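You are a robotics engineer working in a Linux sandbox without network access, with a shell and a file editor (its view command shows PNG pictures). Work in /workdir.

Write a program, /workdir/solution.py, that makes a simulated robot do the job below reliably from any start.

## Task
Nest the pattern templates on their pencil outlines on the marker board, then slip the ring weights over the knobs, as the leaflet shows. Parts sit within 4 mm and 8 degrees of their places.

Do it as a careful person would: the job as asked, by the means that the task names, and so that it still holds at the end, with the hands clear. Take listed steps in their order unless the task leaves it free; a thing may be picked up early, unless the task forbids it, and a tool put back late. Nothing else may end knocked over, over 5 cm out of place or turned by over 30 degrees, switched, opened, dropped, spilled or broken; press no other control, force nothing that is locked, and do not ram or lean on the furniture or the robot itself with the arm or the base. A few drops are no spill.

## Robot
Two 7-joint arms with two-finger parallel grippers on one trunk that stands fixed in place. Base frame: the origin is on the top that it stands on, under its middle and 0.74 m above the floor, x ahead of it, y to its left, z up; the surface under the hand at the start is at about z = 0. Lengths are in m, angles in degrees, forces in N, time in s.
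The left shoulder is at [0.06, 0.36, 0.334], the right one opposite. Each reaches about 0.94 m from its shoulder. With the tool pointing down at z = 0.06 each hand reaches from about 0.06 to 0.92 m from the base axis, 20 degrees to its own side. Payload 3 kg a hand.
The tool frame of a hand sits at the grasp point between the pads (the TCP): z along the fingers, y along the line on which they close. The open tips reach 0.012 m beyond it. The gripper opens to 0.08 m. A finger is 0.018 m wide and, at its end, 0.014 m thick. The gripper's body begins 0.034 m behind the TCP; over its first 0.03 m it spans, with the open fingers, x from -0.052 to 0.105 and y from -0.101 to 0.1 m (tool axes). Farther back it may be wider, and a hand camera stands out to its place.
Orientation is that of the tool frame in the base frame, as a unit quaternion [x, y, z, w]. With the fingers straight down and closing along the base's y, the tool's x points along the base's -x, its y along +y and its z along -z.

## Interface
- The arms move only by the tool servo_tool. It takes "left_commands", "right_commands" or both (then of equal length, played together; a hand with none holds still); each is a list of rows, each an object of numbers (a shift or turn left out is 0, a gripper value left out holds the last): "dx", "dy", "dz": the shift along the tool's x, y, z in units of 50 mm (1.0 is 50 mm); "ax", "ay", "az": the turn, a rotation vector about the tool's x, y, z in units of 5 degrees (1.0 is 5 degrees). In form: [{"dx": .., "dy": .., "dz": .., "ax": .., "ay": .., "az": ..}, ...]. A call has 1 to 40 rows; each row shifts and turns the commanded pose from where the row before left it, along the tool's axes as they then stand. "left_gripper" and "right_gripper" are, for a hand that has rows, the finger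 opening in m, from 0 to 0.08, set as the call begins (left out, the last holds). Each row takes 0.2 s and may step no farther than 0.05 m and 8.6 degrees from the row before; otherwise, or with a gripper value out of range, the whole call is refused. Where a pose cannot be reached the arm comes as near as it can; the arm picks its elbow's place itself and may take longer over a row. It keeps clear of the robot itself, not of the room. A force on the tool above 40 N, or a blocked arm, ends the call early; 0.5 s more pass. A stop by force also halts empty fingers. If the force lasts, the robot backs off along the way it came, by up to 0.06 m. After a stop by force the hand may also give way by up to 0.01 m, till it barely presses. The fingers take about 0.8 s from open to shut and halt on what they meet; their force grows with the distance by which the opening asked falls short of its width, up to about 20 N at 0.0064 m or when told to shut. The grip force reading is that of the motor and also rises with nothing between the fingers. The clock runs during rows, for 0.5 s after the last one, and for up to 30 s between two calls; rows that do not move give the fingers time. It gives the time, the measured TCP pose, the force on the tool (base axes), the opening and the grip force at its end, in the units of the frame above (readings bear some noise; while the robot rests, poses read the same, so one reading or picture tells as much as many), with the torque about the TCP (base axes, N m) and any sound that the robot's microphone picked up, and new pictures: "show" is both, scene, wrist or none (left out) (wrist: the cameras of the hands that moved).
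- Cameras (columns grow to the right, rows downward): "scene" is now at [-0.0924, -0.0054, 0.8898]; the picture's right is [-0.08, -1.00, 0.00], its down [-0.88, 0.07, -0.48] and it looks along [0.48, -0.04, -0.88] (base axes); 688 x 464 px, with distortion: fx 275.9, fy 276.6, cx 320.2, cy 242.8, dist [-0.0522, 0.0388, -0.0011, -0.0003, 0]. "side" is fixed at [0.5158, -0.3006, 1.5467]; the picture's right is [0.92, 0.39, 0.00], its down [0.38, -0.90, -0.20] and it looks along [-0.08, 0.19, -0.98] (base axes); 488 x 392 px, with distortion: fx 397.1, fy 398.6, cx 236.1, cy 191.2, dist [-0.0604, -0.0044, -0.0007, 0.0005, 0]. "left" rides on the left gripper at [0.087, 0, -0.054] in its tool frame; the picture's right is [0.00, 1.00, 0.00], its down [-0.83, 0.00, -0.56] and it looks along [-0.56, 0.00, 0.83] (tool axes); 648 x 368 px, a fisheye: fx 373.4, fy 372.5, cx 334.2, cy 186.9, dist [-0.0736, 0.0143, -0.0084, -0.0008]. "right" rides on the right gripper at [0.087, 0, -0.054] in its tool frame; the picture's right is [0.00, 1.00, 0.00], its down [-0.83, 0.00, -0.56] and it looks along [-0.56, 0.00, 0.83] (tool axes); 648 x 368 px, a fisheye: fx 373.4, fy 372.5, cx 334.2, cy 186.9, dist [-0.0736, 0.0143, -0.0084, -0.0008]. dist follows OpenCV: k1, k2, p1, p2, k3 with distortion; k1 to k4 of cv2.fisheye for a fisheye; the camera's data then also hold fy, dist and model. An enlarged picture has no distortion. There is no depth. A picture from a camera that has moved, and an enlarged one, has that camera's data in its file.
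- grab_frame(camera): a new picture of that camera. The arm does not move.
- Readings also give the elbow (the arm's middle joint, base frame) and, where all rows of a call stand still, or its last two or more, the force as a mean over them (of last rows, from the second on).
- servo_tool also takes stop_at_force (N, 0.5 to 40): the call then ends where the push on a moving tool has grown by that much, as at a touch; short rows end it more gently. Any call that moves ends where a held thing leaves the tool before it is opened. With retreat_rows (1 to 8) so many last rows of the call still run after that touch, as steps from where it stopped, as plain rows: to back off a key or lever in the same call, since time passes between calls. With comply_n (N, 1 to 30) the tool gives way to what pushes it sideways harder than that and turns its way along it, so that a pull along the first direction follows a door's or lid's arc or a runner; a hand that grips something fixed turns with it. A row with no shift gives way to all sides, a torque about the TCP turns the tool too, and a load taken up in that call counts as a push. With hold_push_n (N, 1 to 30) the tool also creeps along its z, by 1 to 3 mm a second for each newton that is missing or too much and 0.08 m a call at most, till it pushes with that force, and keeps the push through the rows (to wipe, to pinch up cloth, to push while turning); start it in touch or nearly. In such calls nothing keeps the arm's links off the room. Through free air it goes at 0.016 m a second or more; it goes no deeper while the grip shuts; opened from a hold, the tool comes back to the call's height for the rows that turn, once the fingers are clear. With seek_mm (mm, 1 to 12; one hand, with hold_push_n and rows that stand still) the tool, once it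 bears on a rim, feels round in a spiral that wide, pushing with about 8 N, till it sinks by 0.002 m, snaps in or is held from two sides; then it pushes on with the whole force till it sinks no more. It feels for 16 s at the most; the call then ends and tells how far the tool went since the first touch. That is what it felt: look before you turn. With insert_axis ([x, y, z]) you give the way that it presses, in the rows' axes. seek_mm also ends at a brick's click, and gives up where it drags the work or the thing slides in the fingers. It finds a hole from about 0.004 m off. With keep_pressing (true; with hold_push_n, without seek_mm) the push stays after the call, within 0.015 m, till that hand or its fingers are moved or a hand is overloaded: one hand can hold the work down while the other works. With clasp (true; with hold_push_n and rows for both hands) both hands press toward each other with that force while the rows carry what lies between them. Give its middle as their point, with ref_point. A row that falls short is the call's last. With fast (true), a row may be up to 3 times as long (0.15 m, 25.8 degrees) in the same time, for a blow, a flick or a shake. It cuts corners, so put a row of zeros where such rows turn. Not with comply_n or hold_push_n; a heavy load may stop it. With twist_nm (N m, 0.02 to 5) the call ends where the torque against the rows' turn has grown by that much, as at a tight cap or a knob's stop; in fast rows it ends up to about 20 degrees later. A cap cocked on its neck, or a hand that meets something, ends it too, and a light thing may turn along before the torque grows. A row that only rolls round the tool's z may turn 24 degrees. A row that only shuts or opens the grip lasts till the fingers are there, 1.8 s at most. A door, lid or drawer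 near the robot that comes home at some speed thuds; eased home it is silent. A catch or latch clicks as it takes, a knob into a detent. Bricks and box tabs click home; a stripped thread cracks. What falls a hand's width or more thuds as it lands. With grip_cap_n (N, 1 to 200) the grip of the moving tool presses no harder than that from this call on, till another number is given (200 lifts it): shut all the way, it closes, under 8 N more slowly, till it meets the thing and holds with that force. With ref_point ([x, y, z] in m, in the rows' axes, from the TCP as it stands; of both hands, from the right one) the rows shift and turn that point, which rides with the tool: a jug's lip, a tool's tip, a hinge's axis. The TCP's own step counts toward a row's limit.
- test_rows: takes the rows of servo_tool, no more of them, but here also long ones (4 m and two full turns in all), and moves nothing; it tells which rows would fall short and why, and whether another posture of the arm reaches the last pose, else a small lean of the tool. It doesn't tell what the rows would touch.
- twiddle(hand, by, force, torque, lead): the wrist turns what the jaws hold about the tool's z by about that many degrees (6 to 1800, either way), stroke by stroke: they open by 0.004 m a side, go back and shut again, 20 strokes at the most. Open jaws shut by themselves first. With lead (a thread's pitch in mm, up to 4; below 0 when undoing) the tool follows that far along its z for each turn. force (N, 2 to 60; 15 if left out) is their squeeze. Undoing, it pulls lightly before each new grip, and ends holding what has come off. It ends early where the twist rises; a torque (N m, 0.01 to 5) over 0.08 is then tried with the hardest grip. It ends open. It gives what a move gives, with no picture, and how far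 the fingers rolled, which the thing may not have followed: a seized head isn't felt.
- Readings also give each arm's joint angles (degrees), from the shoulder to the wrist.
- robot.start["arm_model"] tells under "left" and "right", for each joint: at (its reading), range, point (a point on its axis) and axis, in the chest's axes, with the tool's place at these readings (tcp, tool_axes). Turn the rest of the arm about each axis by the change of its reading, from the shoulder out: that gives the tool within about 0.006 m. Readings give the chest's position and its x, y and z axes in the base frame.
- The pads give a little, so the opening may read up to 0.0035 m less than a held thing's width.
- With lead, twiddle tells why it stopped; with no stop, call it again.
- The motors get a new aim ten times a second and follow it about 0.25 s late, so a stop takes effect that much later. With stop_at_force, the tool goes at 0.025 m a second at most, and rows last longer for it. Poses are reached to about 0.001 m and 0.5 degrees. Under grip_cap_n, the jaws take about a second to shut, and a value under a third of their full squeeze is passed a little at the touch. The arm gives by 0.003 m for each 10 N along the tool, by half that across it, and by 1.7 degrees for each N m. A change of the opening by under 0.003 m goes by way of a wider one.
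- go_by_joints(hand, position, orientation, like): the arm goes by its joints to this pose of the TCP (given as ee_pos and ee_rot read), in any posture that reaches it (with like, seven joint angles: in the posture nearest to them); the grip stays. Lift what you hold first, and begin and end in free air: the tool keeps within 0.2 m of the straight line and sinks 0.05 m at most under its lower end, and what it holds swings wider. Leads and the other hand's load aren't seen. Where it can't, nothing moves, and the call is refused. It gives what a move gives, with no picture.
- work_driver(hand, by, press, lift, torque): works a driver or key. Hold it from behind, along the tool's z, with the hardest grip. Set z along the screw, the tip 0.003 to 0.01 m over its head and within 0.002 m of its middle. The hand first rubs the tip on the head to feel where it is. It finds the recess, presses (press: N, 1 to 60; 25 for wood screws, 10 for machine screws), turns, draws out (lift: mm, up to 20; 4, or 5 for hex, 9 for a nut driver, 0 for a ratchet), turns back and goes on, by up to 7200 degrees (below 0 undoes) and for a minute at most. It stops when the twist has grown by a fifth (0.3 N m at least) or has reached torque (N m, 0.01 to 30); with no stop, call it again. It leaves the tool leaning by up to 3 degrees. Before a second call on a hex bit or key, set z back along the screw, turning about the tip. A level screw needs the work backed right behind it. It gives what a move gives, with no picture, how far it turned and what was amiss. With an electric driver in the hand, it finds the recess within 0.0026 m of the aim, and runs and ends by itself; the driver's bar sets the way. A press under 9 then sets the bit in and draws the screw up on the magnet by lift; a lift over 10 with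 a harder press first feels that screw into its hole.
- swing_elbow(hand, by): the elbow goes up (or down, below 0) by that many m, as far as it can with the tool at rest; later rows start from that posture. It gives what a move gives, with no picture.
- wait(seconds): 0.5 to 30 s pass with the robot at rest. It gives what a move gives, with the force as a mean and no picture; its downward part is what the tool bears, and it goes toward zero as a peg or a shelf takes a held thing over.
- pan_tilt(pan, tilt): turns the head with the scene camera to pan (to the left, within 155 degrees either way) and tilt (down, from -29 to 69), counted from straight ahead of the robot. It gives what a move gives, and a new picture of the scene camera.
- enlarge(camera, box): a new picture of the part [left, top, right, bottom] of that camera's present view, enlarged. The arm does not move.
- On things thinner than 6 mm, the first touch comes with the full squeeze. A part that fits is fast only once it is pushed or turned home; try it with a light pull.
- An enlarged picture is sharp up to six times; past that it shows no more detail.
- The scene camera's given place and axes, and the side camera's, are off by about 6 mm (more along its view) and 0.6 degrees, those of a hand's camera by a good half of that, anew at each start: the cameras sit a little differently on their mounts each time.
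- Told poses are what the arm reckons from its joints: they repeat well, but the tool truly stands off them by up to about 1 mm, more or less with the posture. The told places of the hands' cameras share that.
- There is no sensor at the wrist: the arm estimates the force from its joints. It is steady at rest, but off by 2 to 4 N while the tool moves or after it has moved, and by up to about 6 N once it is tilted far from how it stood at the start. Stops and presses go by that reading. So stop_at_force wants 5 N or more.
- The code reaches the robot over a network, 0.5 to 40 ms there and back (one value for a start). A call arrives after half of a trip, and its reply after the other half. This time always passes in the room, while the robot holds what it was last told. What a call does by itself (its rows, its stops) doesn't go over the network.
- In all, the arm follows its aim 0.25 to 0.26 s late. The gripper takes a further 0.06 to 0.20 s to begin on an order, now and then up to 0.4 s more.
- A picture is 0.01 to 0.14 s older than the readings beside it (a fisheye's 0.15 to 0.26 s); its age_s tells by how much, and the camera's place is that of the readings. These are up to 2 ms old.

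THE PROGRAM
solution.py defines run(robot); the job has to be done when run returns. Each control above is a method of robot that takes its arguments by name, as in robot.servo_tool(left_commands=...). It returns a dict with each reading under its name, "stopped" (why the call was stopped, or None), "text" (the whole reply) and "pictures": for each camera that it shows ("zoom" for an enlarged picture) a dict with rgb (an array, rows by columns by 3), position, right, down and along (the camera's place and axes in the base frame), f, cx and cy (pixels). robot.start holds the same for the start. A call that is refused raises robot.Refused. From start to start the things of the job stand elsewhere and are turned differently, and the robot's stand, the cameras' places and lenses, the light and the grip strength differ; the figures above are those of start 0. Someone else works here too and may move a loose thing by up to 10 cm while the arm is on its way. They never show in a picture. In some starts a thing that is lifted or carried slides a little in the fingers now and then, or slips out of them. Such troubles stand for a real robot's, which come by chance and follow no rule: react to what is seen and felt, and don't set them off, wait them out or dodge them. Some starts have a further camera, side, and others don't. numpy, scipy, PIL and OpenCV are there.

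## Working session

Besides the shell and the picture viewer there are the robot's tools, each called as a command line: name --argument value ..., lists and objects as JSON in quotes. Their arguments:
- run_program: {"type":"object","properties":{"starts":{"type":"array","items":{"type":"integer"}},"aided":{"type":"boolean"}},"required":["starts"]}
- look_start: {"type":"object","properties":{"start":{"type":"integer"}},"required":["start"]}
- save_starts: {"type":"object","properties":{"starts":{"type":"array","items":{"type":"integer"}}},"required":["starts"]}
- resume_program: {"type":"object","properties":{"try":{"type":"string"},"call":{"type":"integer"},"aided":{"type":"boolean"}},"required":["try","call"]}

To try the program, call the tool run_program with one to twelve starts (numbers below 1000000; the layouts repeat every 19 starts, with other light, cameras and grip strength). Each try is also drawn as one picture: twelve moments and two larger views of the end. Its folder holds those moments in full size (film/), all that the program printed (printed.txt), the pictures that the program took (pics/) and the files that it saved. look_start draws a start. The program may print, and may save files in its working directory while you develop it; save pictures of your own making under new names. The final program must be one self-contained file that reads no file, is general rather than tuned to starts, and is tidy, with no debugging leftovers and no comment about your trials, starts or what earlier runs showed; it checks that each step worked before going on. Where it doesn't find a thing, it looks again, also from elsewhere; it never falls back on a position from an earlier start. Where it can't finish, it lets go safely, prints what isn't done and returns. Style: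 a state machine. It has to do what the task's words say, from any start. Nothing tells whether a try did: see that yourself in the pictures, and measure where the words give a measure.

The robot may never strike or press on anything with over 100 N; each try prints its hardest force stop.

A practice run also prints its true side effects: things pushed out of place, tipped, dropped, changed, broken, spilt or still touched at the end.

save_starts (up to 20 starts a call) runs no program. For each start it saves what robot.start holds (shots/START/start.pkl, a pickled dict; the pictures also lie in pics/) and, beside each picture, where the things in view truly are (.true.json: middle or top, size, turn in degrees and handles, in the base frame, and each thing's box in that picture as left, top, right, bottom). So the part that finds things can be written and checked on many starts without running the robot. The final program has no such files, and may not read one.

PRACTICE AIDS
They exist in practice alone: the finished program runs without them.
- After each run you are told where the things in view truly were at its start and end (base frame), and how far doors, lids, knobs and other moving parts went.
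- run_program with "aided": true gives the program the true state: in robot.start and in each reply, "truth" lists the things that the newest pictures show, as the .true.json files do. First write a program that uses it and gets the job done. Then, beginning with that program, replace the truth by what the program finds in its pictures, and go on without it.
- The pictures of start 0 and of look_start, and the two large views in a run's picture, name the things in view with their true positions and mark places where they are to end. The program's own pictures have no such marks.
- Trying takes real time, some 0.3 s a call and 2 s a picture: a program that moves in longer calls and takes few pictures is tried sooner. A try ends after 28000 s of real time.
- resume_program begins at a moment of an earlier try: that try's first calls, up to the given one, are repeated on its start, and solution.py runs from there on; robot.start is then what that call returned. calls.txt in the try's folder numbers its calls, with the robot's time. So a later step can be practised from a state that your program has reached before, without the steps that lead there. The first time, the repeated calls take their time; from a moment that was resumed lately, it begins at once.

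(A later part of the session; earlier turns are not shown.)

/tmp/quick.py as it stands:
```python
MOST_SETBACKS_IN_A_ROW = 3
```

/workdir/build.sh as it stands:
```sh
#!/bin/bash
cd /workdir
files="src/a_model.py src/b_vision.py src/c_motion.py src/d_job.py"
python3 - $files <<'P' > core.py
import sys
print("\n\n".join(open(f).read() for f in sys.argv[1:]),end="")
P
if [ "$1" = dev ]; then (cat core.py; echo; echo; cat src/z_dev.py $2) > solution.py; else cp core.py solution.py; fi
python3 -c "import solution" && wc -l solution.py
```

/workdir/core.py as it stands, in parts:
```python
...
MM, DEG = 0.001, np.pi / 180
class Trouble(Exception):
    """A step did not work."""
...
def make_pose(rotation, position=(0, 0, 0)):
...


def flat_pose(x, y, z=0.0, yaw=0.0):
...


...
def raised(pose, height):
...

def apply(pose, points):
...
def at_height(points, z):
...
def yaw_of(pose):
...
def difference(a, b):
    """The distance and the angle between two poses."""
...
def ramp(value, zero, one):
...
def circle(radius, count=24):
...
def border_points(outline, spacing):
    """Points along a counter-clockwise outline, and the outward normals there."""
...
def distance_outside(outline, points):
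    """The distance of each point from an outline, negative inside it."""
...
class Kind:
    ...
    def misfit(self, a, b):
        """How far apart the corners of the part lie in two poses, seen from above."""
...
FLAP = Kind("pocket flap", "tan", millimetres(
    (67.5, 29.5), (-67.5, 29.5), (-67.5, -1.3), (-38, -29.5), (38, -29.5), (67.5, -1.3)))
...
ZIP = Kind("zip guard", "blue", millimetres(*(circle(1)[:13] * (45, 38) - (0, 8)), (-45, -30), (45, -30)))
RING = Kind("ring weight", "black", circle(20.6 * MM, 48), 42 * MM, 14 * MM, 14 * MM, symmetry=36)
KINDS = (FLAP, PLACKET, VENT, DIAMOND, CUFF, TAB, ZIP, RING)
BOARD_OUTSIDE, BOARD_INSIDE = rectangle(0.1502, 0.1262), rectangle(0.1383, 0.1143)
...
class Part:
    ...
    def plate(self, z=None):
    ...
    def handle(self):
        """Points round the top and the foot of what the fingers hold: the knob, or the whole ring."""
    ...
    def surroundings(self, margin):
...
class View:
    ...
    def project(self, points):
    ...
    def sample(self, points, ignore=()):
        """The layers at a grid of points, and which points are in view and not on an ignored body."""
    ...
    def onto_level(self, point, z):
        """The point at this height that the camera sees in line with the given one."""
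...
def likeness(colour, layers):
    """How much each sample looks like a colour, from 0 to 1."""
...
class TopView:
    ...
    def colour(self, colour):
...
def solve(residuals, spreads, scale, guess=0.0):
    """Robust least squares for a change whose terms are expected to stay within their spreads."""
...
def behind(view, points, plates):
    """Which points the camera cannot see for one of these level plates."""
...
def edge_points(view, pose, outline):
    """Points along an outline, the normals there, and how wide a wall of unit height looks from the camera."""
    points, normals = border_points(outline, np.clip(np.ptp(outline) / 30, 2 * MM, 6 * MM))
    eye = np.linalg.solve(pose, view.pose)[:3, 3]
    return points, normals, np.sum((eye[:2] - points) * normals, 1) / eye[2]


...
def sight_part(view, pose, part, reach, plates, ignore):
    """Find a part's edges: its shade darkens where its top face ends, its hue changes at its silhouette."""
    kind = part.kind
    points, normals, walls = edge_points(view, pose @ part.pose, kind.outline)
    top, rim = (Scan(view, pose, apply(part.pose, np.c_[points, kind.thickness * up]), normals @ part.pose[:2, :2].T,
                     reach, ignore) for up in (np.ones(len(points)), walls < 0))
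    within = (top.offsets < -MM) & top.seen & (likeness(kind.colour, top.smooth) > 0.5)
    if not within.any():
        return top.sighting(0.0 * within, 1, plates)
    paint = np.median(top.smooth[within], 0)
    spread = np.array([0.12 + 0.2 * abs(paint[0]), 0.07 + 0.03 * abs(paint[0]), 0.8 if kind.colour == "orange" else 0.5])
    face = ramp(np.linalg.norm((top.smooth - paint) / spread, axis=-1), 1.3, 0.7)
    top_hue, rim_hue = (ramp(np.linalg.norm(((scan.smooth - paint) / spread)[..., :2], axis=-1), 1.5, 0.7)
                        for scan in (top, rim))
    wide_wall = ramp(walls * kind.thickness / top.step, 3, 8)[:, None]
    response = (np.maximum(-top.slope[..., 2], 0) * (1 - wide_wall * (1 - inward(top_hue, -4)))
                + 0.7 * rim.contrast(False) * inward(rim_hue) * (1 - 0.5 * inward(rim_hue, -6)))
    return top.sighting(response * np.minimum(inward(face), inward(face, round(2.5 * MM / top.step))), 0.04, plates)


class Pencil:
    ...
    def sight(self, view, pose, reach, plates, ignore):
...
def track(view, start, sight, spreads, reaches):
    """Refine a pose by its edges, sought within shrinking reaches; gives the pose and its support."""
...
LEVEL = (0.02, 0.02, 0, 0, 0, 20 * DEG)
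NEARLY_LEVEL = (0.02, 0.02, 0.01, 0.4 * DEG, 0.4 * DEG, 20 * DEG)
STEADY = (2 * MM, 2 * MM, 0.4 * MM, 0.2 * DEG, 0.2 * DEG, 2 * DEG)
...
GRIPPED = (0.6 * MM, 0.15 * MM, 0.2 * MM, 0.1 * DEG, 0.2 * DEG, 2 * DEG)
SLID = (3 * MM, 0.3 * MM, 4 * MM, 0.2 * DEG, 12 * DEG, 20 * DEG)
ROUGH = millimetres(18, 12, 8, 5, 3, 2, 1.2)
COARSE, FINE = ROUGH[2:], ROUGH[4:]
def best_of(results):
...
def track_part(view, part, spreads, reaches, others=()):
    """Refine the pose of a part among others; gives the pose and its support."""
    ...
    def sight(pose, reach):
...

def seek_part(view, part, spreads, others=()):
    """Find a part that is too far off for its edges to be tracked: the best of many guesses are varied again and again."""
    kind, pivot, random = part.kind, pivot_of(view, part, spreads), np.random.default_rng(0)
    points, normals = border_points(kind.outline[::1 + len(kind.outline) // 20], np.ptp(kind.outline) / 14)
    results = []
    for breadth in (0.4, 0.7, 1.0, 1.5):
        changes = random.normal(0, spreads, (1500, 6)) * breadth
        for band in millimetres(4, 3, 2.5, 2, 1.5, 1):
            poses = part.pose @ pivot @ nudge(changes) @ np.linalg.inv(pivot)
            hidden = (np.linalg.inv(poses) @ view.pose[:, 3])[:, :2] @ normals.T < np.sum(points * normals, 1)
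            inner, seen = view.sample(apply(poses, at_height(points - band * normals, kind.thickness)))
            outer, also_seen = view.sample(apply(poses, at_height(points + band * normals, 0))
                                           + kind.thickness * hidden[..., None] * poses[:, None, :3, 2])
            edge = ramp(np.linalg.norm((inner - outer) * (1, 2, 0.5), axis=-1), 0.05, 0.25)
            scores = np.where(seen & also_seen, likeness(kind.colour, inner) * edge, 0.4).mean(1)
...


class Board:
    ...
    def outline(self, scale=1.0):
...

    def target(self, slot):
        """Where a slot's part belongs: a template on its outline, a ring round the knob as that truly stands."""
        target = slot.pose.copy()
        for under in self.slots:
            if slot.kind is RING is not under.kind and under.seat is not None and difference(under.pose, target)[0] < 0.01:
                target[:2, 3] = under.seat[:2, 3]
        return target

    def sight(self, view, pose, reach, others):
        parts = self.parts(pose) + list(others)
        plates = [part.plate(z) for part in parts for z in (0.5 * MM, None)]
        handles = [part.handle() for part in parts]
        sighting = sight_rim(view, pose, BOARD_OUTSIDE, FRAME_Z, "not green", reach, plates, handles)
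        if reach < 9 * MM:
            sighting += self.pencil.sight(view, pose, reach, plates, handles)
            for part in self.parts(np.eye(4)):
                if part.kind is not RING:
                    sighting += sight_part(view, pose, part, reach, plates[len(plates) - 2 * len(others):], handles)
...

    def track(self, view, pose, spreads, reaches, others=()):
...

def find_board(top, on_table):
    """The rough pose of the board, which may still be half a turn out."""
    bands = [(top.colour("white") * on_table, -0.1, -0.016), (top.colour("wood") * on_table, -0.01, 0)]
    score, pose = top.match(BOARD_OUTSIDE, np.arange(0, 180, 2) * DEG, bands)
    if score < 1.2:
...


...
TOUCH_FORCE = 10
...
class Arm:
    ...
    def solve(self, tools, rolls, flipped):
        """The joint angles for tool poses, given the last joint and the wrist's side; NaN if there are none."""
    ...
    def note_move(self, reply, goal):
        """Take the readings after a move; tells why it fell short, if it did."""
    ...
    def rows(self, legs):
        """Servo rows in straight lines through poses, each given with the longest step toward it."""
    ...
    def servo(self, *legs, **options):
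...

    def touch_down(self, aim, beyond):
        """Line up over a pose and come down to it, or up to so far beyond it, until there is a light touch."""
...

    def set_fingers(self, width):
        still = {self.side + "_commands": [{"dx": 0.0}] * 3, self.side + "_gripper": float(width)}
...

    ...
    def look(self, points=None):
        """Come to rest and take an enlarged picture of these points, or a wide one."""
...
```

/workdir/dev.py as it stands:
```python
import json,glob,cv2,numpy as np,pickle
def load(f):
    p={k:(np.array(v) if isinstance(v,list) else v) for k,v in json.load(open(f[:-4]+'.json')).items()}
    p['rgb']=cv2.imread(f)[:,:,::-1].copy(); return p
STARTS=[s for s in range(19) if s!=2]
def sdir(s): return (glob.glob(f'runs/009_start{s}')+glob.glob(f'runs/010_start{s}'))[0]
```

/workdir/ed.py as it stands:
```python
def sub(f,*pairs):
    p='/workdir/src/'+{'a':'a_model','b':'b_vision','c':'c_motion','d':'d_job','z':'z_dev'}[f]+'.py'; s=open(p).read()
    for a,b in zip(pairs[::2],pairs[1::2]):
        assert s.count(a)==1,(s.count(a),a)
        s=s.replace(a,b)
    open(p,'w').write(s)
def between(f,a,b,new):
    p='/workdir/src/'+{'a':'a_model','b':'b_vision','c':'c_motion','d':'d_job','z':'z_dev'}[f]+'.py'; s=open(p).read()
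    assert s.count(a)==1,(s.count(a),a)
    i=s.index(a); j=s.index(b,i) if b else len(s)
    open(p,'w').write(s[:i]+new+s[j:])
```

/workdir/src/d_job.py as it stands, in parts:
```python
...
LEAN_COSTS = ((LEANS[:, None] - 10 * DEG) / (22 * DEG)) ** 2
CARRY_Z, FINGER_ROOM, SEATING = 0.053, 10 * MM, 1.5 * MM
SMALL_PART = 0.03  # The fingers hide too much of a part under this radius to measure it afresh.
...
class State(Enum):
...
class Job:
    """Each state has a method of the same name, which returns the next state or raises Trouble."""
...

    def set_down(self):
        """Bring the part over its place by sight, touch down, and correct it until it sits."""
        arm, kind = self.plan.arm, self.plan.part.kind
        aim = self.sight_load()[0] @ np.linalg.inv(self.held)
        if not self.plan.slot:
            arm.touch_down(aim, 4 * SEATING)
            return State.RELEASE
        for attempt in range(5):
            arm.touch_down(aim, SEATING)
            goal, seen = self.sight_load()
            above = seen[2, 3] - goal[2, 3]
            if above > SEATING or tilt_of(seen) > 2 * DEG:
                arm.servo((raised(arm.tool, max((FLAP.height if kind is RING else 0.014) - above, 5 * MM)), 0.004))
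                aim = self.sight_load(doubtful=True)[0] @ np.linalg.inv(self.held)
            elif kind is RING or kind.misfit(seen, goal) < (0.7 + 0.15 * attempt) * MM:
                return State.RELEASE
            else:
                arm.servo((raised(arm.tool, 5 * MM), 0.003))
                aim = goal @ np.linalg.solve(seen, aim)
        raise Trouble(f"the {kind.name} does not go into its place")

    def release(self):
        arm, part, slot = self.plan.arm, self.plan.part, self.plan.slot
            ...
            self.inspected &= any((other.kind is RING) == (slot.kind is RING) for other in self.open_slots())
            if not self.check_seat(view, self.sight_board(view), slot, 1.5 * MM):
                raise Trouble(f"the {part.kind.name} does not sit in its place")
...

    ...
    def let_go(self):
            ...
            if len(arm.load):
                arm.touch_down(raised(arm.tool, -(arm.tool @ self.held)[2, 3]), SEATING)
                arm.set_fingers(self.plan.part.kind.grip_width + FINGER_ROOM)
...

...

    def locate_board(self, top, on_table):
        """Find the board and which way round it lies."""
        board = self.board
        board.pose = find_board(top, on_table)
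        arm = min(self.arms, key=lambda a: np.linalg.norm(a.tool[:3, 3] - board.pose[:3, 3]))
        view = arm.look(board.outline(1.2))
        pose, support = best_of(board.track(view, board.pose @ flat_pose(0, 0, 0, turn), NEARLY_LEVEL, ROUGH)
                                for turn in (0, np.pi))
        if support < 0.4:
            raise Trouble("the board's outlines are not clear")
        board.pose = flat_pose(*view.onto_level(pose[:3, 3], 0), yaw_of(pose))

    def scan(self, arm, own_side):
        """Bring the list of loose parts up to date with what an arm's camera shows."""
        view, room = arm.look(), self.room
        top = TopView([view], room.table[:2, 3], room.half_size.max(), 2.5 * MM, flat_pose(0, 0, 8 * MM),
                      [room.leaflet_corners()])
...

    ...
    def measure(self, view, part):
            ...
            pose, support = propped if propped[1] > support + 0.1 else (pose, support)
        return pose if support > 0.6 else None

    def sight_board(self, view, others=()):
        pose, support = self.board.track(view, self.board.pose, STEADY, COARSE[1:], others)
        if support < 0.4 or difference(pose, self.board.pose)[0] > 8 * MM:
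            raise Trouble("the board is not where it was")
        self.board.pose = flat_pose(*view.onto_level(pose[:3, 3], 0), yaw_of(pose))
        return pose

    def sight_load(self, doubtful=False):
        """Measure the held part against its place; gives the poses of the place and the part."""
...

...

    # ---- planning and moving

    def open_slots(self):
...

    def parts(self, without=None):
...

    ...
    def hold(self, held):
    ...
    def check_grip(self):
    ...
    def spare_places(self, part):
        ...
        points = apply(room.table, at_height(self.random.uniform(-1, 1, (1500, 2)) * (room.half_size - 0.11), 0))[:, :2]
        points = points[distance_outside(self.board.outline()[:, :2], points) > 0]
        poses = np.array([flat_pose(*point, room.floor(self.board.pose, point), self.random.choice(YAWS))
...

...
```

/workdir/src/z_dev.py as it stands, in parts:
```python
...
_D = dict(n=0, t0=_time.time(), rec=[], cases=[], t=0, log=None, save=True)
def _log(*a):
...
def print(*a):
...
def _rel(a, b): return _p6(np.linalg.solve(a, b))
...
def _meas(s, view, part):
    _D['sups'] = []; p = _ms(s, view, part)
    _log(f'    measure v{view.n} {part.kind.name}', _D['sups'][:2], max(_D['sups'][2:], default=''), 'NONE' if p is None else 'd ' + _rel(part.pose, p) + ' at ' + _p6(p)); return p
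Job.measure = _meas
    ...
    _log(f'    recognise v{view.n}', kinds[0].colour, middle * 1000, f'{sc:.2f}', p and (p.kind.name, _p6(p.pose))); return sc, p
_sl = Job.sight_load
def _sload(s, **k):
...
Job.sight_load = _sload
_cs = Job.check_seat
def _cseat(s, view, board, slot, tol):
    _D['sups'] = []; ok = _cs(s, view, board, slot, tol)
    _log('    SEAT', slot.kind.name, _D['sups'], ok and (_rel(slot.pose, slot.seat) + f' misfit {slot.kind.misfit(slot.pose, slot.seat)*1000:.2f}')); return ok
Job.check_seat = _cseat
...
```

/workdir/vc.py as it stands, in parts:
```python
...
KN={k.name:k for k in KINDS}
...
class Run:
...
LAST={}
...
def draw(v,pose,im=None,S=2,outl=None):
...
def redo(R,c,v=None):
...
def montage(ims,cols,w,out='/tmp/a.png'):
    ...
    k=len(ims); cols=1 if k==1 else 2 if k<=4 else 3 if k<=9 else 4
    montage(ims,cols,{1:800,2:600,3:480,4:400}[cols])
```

View /tmp/a.png

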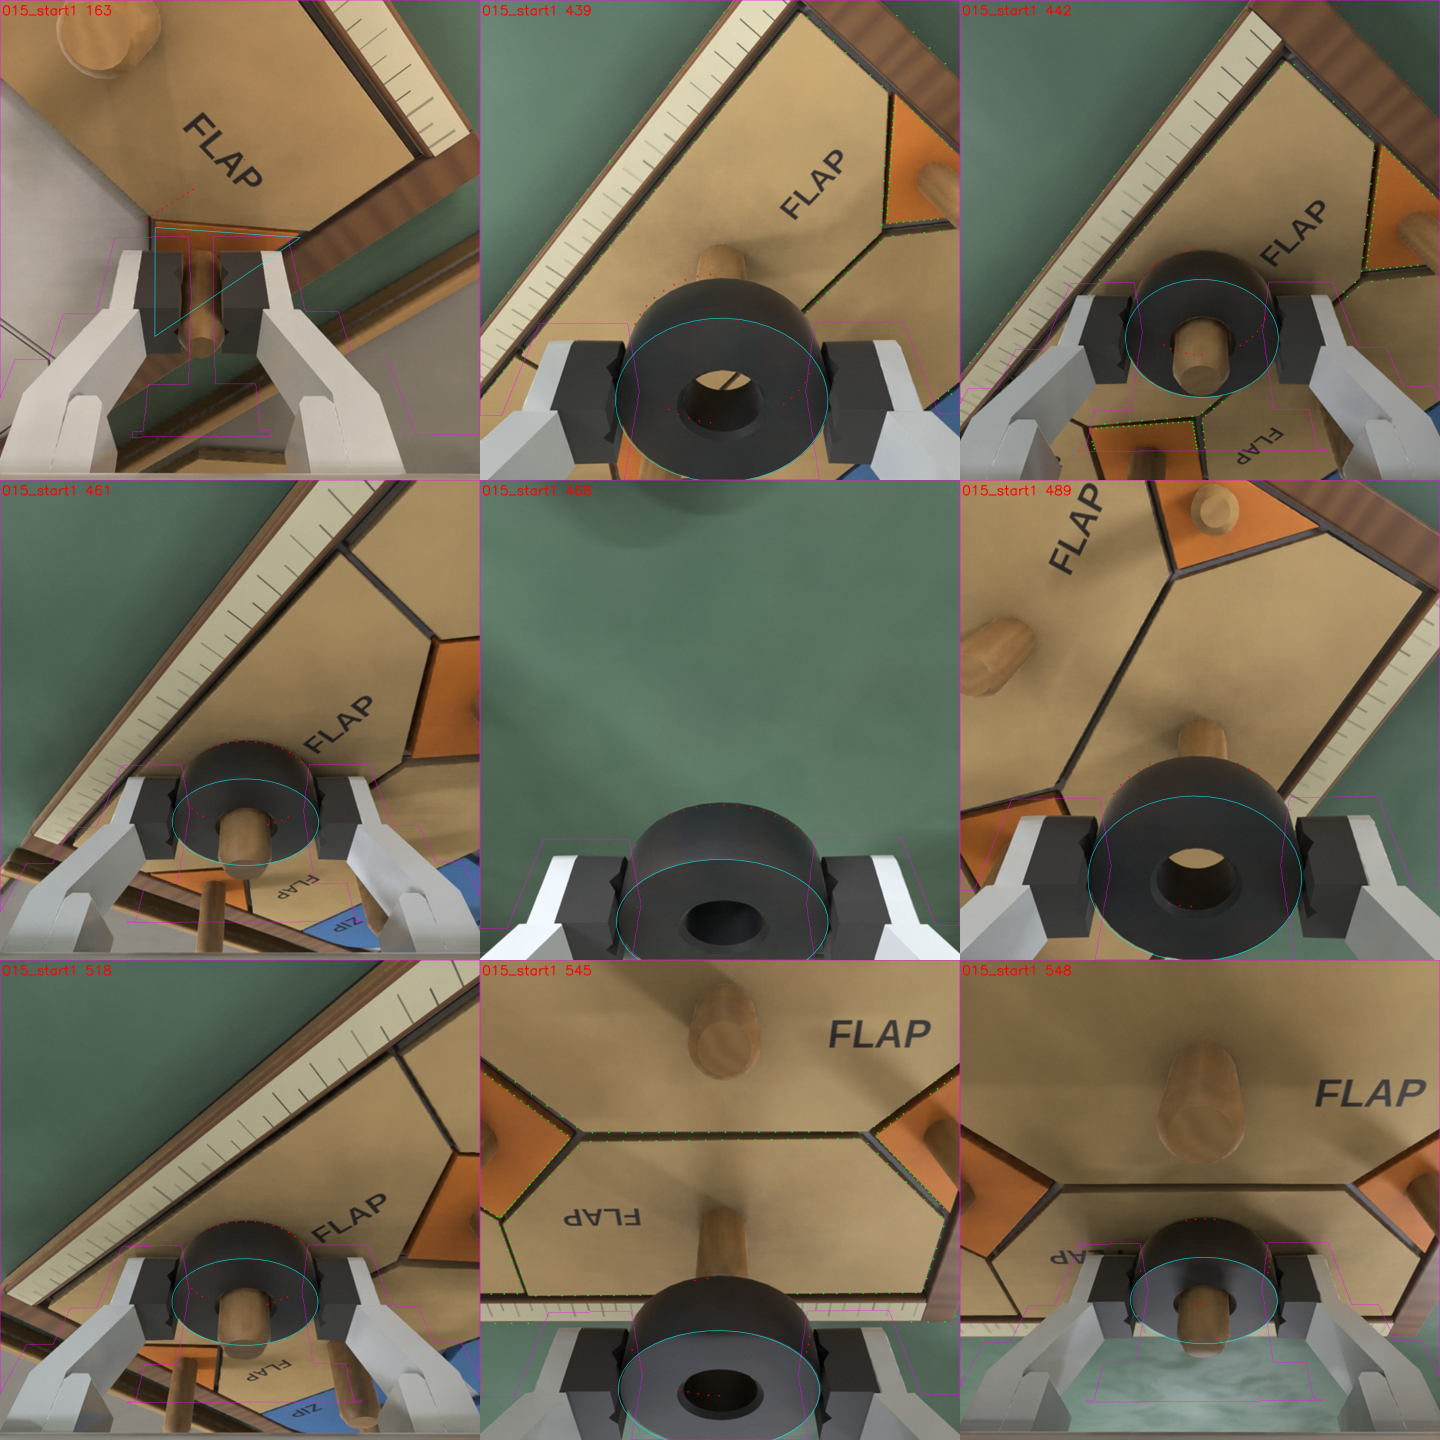

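```bash
cd /workdir && sed -i 's/{1:800,2:600,3:480,4:400}/{1:700,2:500,3:400,4:320}/' vc.py && python3 vc.py 015_8 193 197 201 015_7 56 >/dev/null && echo ok
```

```text
ok
```

View /tmp/a.png

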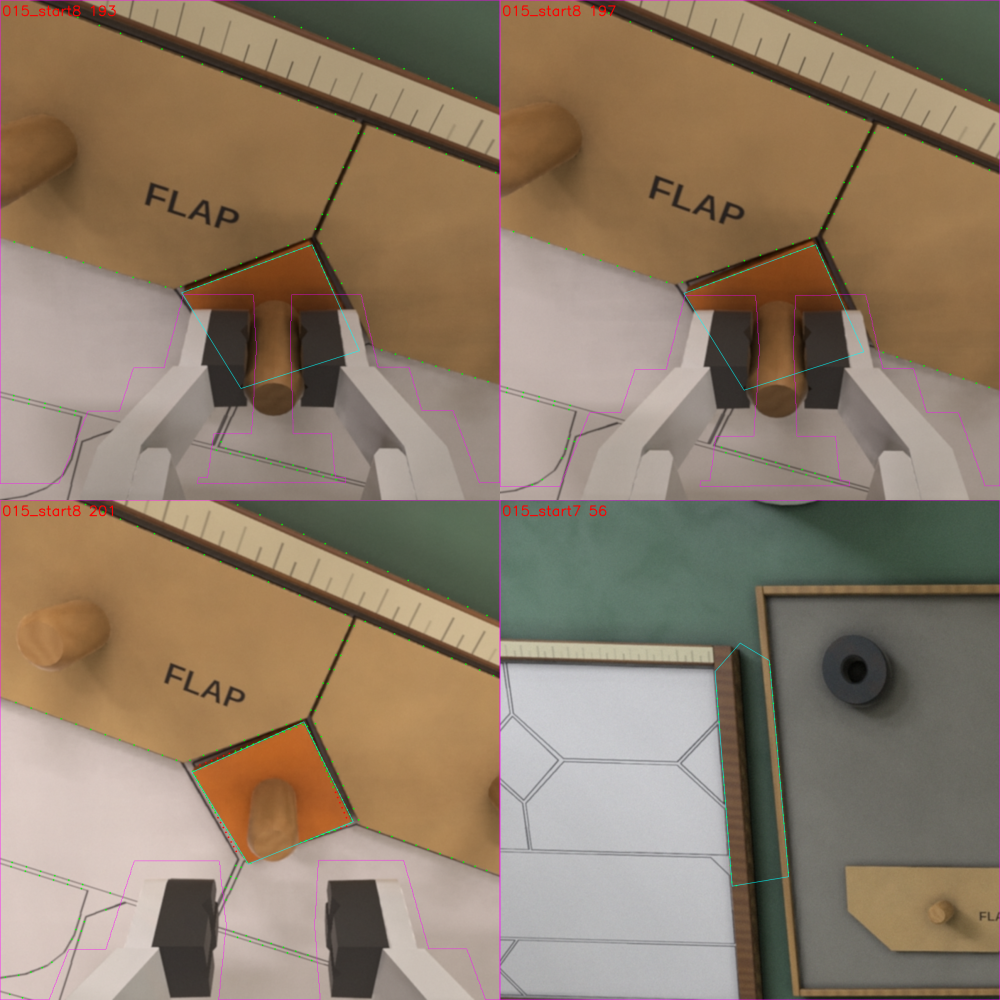

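```bash
cd /workdir && cat tall.py; python3 - <<'E'
from ed import *
sub('b','''                        for scan in (top, rim))
    wide_wall''','''                        for scan in (top, rim))
    if kind.colour == "black":
        rim_hue = np.maximum(rim_hue, ramp(rim.smooth[..., 2] - paint[2], 0.4, 0.1))
    wide_wall''',
'np.clip(np.ptp(outline) / 30, 2 * MM, 6 * MM)','np.clip(np.ptp(outline) / 36, MM, 6 * MM)')
sub('a','circle(20.6 * MM, 48)','circle(20.6 * MM, 80)')
E
./build.sh; cat > tring.py <<'E'
from vc import *
for a in sys.argv[2:]:
    R=Run(a); out=[]
    for c in R.cases:
        if c['what']=='part' and c['args'][0][0].startswith(sys.argv[1]) and c['args'][-1]>.3:
            v,p,s=redo(R,c); out.append(f"{c['n']}{c['state'][0]} {c['args'][-1]:.2f}>{s:.2f}/{LAST['s'].sought} d{difference(p,c['args'][-2])[0]*1000:.1f}")
    print(a,' | '.join(out))
E
python3 tring.py ring 015_1 015_3 015_7 015_8
```

```text
# redo all part cases and compare with the recorded results
from vc import *
for d in sys.argv[1:]:
    R=Run(d); best={}
    for c in R.cases:
        if c['what']=='part':
            v,p,s=redo(R,c); a=c['args']
            best.setdefault((c['n'],a[0][0]),[]).append((s,a[-1],rel(a[-2],p),c['state']))
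    for k,l in best.items():
        l.sort(key=lambda x:-x[1]); print(d,k[0],k[1][:6],l[0][3][:5],'old',[round(float(x[1]),2) for x in l],'new',[round(float(x[0]),2) for x in l],l[0][2])
1577 solution.py
015_1 58F 0.98>1.00/80 d0.0 | 60F 0.92>0.99/80 d0.0 | 62F 1.00>0.99/80 d0.0 | 64F 1.00>0.99/80 d0.0 | 84F 1.00>1.00/80 d0.0 | 433A 0.90>0.99/80 d0.1 | 439S 0.83>1.00/37 d0.1 | 442S 0.72>0.83/48 d0.1 | 446R 0.75>0.90/80 d0.2 | 451A 1.00>1.00/80 d0.0 | 458S 1.00>1.00/27 d0.0 | 461S 0.68>0.72/47 d0.2 | 468S 0.69>1.00/20 d0.1 | 476I 0.60>0.68/80 d0.1 | 482A 0.94>1.00/80 d0.2 | 489S 0.57>0.97/39 d0.2 | 495S 0.75>1.00/32 d0.1 | 503I 0.60>0.71/80 d0.1 | 508A 1.00>1.00/80 d0.0 | 515S 1.00>1.00/28 d0.0 | 518S 0.68>0.72/46 d0.2 | 525S 0.75>1.00/20 d0.0 | 533I 0.60>0.71/80 d0.1 | 538A 1.00>1.00/80 d0.0 | 545S 0.76>0.81/27 d0.0 | 548S 0.46>0.51/45 d0.0
015_3 58F 0.94>0.96/80 d0.0 | 60F 0.67>0.85/80 d0.2 | 62F 0.96>0.96/80 d0.0 | 64F 0.98>0.95/80 d0.0 | 84F 0.83>0.82/80 d0.2 | 370A 1.00>0.99/80 d0.0 | 376S 1.00>1.00/33 d0.1 | 379S 0.75>0.79/47 d0.1 | 383R 0.75>0.79/80 d0.1 | 387A 1.00>1.00/80 d0.1 | 394S 0.70>0.97/34 d0.1 | 397S 0.61>0.74/46 d0.1 | 404S 1.00>1.00/28 d0.0 | 412I 0.60>0.76/80 d0.1 | 417A 1.00>1.00/80 d0.0
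015_7 60F 0.98>1.00/80 d0.1 | 62F 1.00>0.97/80 d0.0 | 64F 1.00>1.00/80 d0.0 | 66F 1.00>0.94/80 d0.1 | 88F 0.69>0.80/80 d0.1
015_8 58F 1.00>0.96/80 d0.0 | 60F 0.96>1.00/80 d0.1 | 62F 0.98>0.93/80 d0.0 | 64F 0.69>0.66/80 d0.0 | 84F 0.98>1.00/80 d0.1
```

```bash
cd /workdir && cat > vz.py <<'E'
# zoomed overlays: vz.py kind run n n run n
from vc import *
ims=[]
for a in sys.argv[2:]:
    if '_' in a: R=Run(a); continue
    cs=[c for c in R.cases if c['n']==int(a) and c['what'] in('part','seek') and c['args'][0][0].startswith(sys.argv[1])]
    c=max(cs,key=lambda c:c['args'][-1]) if cs[0]['state']!='INSPECT' else min(cs,key=lambda c:c['args'][-1])
    v,p,s=redo(R,c); k=KN[c['args'][0][0]]; im=draw(v,p,S=4)
    u=v.project(Part(k,p).surroundings(.015))*4; m=(u.min(0)+u.max(0))/2; h=np.ptp(u,axis=0).max()/2
    im=cv2.warpAffine(im,np.array([[200/h,0,200-m[0]*200/h],[0,200/h,200-m[1]*200/h]]),(400,400),flags=cv2.INTER_AREA)
    cv2.putText(im,f'{a} {s:.2f}',(5,20),0,.6,(0,0,255),2); ims.append(im)
montage(ims,min(len(ims),3),400)
E
python3 vz.py ring 015_1 476 548 015_8 64
```

```text
(no output)
```

View /tmp/a.png

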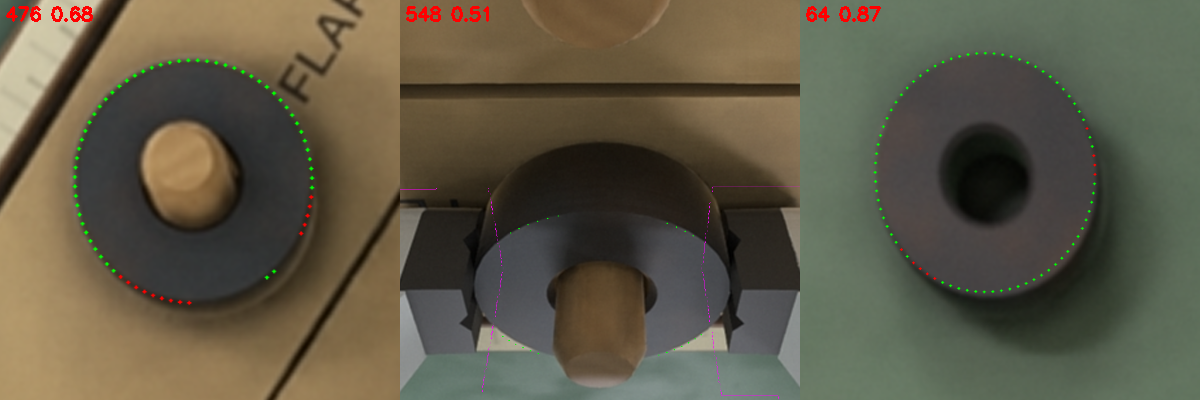

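```bash
cd /workdir && grep -ah "SEAT" runs/015_*/log.txt | grep -v ring | sed -E 's/.*SEAT ([a-z]+) [a-z ]*\[([0-9.]+)\].*/\2/' | sort | uniq -c | tr '\n' ';'; python3 - <<'E'
from ed import *
sub('b','''def seek_part(view''','''def face_share(view, part, others=()):
    """How much of what is in view of a part's top face has the part's colour."""
    kind = part.kind
    border = border_points(kind.outline, 4 * MM)[0]
    points = apply(part.pose, at_height(np.vstack([0.85 * border, 0.6 * border]), kind.thickness))
    layers, seen = view.sample(points[None], [other.handle() for other in [*others, part][:len(others) + (kind is not RING)]])
    seen = seen[0] & ~behind(view, points, [other.plate() for other in others])
    return np.sum(likeness(kind.colour, layers[0, seen]) > 0.3) / max(seen.sum(), 1)


def seek_part(view''')
between('b','    def target(self, slot):','    def sight(self, view, pose, reach, others)','''    def target(self, slot):
        """Where to aim a slot's part: a ring round the knob as that stands, a template clear of its neighbours."""
        plates = [part for part in self.parts(np.eye(4)) if part.kind is not RING]
        if slot.kind is RING:
            shifts = [(plate.pose - slot.pose)[:2, 3] for plate in plates if difference(plate.pose, slot.pose)[0] < 0.01]
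            return flat_pose(*sum(shifts, np.zeros(2))) @ slot.pose

        def merit(shift):
            own = Part(slot.kind, slot.pose).plate()[:, :2] + shift
            gaps = [1.5 * MM, -distance_outside(BOARD_INSIDE, own).max()]
            for other in (plate.plate()[:, :2] for plate in plates):
                gaps += [distance_outside(other, own).min(), distance_outside(own, other).min()]
            return min(gaps) - 0.3 * np.linalg.norm(shift)

        return flat_pose(*max(product(np.linspace(-1.2, 1.2, 9) * MM, repeat=2), key=merit)) @ slot.pose

''')
sub('b','''    bands = [(top.colour("white") * on_table, -0.1, -0.016), (top.colour("wood") * on_table, -0.01, 0)]
''','''    covering = np.max([top.colour(colour) for colour in ("white", "wood", "blue")[:3 if begun else 1]], 0)
    bands = [(covering * on_table, -0.1, -0.016), (top.colour("wood") * on_table, -0.01, 0)]
''','def find_board(top, on_table):\n    """The rough pose of the board, which may still be half a turn out."""','def find_board(top, on_table, begun):\n    """The rough pose of the board, bare or with the job begun on it; it may still be half a turn out."""')
between('c','    def touch_down(self','    def set_fingers','''    def touch_down(self, *legs):
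        """Go through poses until there is a light touch."""
        self.note_move(self.robot.servo_tool(**self.rows(legs), stop_at_force=TOUCH_FORCE), legs[-1][0])

    def made_good(self, aim, share=1.0):
        """The pose to command for a share of the way to an aim, given how the arm now stands off its command."""
        change = np.linalg.solve(self.tool, aim)
        turn = Rotation.from_rotvec(share * Rotation.from_matrix(change[:3, :3]).as_rotvec())
        return self.commanded @ make_pose(turn.as_matrix(), share * change[:3, 3])

''')
between('d','    def set_down(self):','    def release','''    def set_down(self):
        """Bring the part over its place by sight and lower it; it is lifted again if it does not go in."""
        arm, kind = self.plan.arm, self.plan.part.kind
        rim = FLAP.height - FLAP.thickness if kind is RING else FLAP.thickness
        for attempt in range(3):
            aim = self.sight_load(doubtful=attempt > 0) @ np.linalg.inv(self.held)
            top = raised(aim, arm.tool[2, 3] - aim[2, 3])
            if not self.plan.slot:
                arm.touch_down((top, 0.004), (raised(aim, 0.01), 0.005), (raised(aim, -MM), 0.002))
                return State.RELEASE
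            arm.servo((top, 0.004), (raised(aim, rim + 6 * MM), 0.005), stop_at_force=TOUCH_FORCE)
            aim = arm.made_good(aim)
            arm.touch_down((raised(aim, rim + 2 * MM), 0.002), (raised(aim, 0.4 * MM), 0.002))
            if self.settle():
                return State.RELEASE
            arm.servo((raised(arm.tool, top[2, 3] - arm.tool[2, 3]), 0.006))
        raise Trouble(f"the {kind.name} does not go into its place")

''')
between('d','    def locate_board(self','    def scan(','''    def locate_board(self, top, on_table):
        """Make sure that the board is where it was, or else find it and which way round it lies."""
        board = self.board
        for known in (True, False)[board.pose is None:]:
            guess = board.pose if known else find_board(top, on_table, len(self.open_slots()) < len(board.slots))
            arm = min(self.arms, key=lambda a: np.linalg.norm(a.tool[:3, 3] - guess[:3, 3]))
            view = arm.look(apply(guess, at_height(1.2 * BOARD_OUTSIDE, 0)))
            pose, support = best_of(board.track(view, guess @ flat_pose(0, 0, 0, turn), NEARLY_LEVEL, ROUGH)
                                    for turn in (0, np.pi)[:2 - known])
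            if support > 0.4:
                pose = flat_pose(*view.onto_level(pose[:3, 3], 0), yaw_of(pose))
                board.pose = guess if known and difference(pose, guess)[0] < 6 * MM and self.setbacks < 2 else pose
                return
        raise Trouble("the board's outlines are not clear")

''')
sub('d','''        return pose if support > 0.6 else None
''','''        return pose if support > 0.6 and face_share(view, Part(kind, pose), others) > 0.75 else None
''',
'''        pose, support = self.board.track(view, self.board.pose, STEADY, COARSE[1:], others)
''','''        pose, support = self.board.track(view, self.board.pose, STEADY, COARSE[1:], others)
        if support < 0.8:
            pose, support = best_of([(pose, support), self.board.track(view, pose, STEADY, COARSE, others)])
''','slot, 1.5 * MM):','slot, 2 * MM):',
'distance_outside(self.board.outline()[:, :2], points) > 0]','distance_outside(self.board.outline()[:, :2], points) > 0.02]')
between('d','    def sight_load(self','    # ---- planning and moving','''    def view_load(self):
        """A view of the held part and its place; the part as it is seen there, and whether it has slid."""
        arm, kind = self.plan.arm, self.plan.part.kind
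        self.check_grip()
        view = arm.look(np.vstack([Part(kind, arm.tool @ self.held).surroundings(0.015),
                                   Part(kind, self.plan.goal).surroundings(0.05)]))
        seen, support = track_part(view, Part(kind, view.tool @ self.held), GRIPPED, FINE)
        return view, Part(kind, seen), support < 0.6 or kind.misfit(seen, view.tool @ self.held) > 1.8 * MM

    def sight_place(self, view, load):
        slot = self.plan.slot
        return self.sight_board(view, [load]) @ self.board.target(slot) if slot else self.plan.goal

    def sight_load(self, doubtful):
        """Measure how the part sits in the fingers; gives the pose of its place."""
        view, part, slid = self.view_load()
        if (slid or doubtful) and part.kind.radius > SMALL_PART:
            part.pose, support = seek_part(view, Part(part.kind, view.tool @ self.held), SLID)
            slid = support < 0.6
        if not slid:
            self.hold(np.linalg.solve(view.tool, part.pose))
        elif self.plan.slot:
            raise Trouble(f"the {part.kind.name} has shifted in the fingers")
        return self.sight_place(view, part)

    def settle(self):
        """Tell whether the lowered part has gone in; a template is then edged onto its outline."""
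        arm, kind = self.plan.arm, self.plan.part.kind
        self.check_grip()
        if (arm.tool @ self.held - self.plan.goal)[2, 3] > SEATING:
            return False
        if kind is RING:
            return True
        view, part, slid = self.view_load()
        if slid:
            return False
        goal = self.sight_place(view, part)
        for tolerance in np.linspace(0.6, 1.0, 8) * MM:
            if kind.misfit(arm.tool @ self.held, goal) < tolerance:
                break
            aim = arm.made_good(goal @ np.linalg.inv(self.held), 0.7)
            arm.servo((raised(aim, arm.commanded[2, 3] - aim[2, 3]), 0.002))
        return True

    def check_seat(self, view, board, slot, tolerance):
        """Measure the part in a slot; the slot counts as open again unless it sits within the tolerance."""
        part, slot.seat = Part(slot.kind, board @ slot.seat), None
        others = self.board.parts(board)
        part.pose, support = track_part(view, part, LEVEL, FINE, others)
        seat, place = np.linalg.solve(board, part.pose), self.board.target(slot) if slot.kind is RING else slot.pose
        if (support > (0.45 if slot.kind is RING else 0.75) and face_share(view, part, others) > 0.75
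                and slot.kind.misfit(seat, place) < tolerance):
            slot.seat = seat
        return slot.seat is not None

''')
sub('d','SEATING = 0.053, 10 * MM, 1.5 * MM','SEATING = 0.053, 10 * MM, 2.2 * MM','slot, 2 * MM):','slot, 2.2 * MM):',
'arm.touch_down(raised(arm.tool, -(arm.tool @ self.held)[2, 3]), SEATING)','arm.touch_down((raised(arm.tool, -(arm.tool @ self.held)[2, 3]), 0.003))')
between('z','_sl = Job.sight_load','_cs = Job','''_sl = Job.sight_place
def _sload(s, v, part):
    g = _sl(s, v, part); _D['goal'] = g; _log('    LOAD vs goal', _rel(g, part.pose), f'misfit {part.kind.misfit(g, part.pose)*1000:.2f} w {s.plan.arm.width*1000:.1f} F', _D['rec'][-2][2][s.plan.arm.side + '_force'][2]); return g
Job.sight_place = _sload
_se = Job.settle
def _settle(s):
    n = _D['n']; r = _se(s); _log('    SETTLE', r, _D['n'] - n, _rel(_D['goal'], s.plan.arm.tool @ s.held), f'h {(s.plan.arm.tool @ s.held - s.plan.goal)[2, 3]*1000:.1f}'); return r
Job.settle = _settle
_fs = face_share
def face_share(*a):
    _D['face'] = r = _fs(*a); return r
''')
sub('z',"_log('    SEAT', slot.kind.name, _D['sups'],","_log('    SEAT', slot.kind.name, _D['sups'], f\"face {_D.pop('face', -1):.2f}\",",
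"_D['sups'][:2], max(","_D['sups'][:2], f\"face {_D.pop('face', -1):.2f}\", max(")
E
./build.sh; cat tplan.py
```

```text
      1 0.88;      1 0.9;      1 0.92;      4 0.93;      1 0.94;     10 0.95;      7 0.96;      2 0.97;      7 0.98;     11 0.99;     63 1.0;1631 solution.py
# offline planning test on true layouts
import sys,time,os
from core import *
from dev import *
from truth import truth
np.set_printoptions(precision=3,suppress=True,linewidth=170)
class Fake:
    class Refused(Exception): pass
def room_of(s,d):
    f=f'/tmp/room{s}.pkl'
    if not os.path.exists(f):
        cams={k:Camera(d['pictures'][k]) for k in('left','right')}
        V=[View(load(f'{sdir(s)}/pics/00{i}_zoom.png'),cams[k],.08) for i,k in((3,'left'),(4,'right'))]
        top=TopView(V,(.35,0),.9,.004)
        table,half=find_table(top); on=top.inside(apply(table,at_height(rectangle(*half),0)))
        b=find_board(top,on); free=on&~top.inside(apply(b,at_height(BOARD_OUTSIDE,0)))
        L=find_leaflet(V,top,table,free); free&=~top.inside(apply(L,at_height(LEAFLET_FOOT,0)))
        R=Room(table,half,L,find_trays(V,top,free))
        t2=TopView(V[1:],(.35,-.3),.5,.0025,flat_pose(0,0,.01),[R.leaflet_corners()])
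        rings=[b.mean(0) for b in t2.blobs((t2.colour('black')>.5)&t2.inside(R.table_outline())&(R.fixtures_gap(at_height(t2.points,0))>0.01)&(t2.points[...,1]<table[1,3]),.025)]
        pickle.dump((table,half,L,R.trays,rings),open(f,'wb'))
    *a,rings=pickle.load(open(f,'rb'))
    return Room(*a),rings
def setup(s):
    r=Fake(); r.start=d=pickle.load(open(f'shots/{s}/start.pkl','rb'))
    J=Job(r); J.room,rings=room_of(s,d)
    for t in truth(s):
        P=flat_pose(*t['centre'][:2],t['foot_top_z'][0],t['yaw']*DEG)
        if 'marker' in t['name']: J.board.pose=P; continue
        k=[k for k in KINDS if t['name'].startswith(k.name)][0]
        J.loose.append(Part(k,P@flat_pose({VENT:.0045,TAB:.001}.get(k,0),0)))
    for p in rings:
        if all(np.linalg.norm(x.pose[:2,3]-p)>.04 for x in J.loose) and sum(x.kind is RING for x in J.loose)<5 and np.hypot(*p)>.09: J.loose.append(Part(RING,flat_pose(*p,J.room.floor(J.board.pose,p))))
    return J
hops=[]
def go(s,q): s.posture=np.array(q); s.tool=s.frames(s.posture)[-1]; hops.append(s.tool[2,3])
Arm.go=go
Arm.set_fingers=lambda s,w: setattr(s,'width',w)
Arm.servo=lambda s,*a,**k: None
if __name__=='__main__':
  for s in map(int,sys.argv[1:]):
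    J=setup(s); J.raise_hands(); J.parked=set(); J.furnish()
    for a in J.arms: J.park(a)
    print('=== start',s,[np.degrees(a.posture).round() for a in J.arms],[a.tool[:3,3] for a in J.arms])
    for it in range(25):
        t0=time.time(); hops.clear()
        try:
            st=J.choose()
            if st is State.SEARCH: print('missing',J.open_slots()[0].kind.name); sl=J.open_slots()[0]; sl.seat=sl.pose; continue
            if st is not State.APPROACH: break
            p=J.plan; t1=time.time()
            J.furnish(); p.arm.width=p.part.kind.grip_width+FINGER_ROOM; J.travel(p.arm,p.posture); h1=list(hops); hops.clear()
            p.arm.width=p.part.kind.grip_width; J.hold(np.linalg.inv(p.grip)); J.carry(); J.hold(None)
            if p.cost>3 or not p.slot or max(hops)>.16 or time.time()-t0>8 or len(sys.argv)==2:
                print(f'{p.part.kind.name[:7]:8}{p.arm.side[0]} {p.part.pose[:2,3]} cost {p.cost:.1f} lean {np.degrees(np.arcsin(p.grip[2,0])):.0f}','slot' if p.slot else f'SPARE {p.goal[:2,3]}',np.degrees(p.posture).round().astype(int),np.degrees(p.arm.posture).round().astype(int),len(h1),np.array(hops).round(2),f'{t1-t0:.1f} {time.time()-t1:.1f}')
            if p.slot: p.slot.seat=p.slot.pose; J.loose.remove(p.part)
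            else: p.part.pose=p.goal
        except Trouble as e:
            sl=J.open_slots()[0]; print('TROUBLE',e,[x.pose[:2,3] for x in J.loose if x.kind is sl.kind]); sl.seat=sl.pose
            if J.plan: J.hold(None)
```

```bash
cd /workdir && ./build.sh dev /tmp/quick.py; ls /tmp/room*.pkl | wc -l; (python3 tplan.py 0 1 3 4 5 6 7 8 9 10 11 12 13 14 15 16 17 18 > /tmp/tplan.txt 2>&1 &)
```

```text
1741 solution.py
18
```

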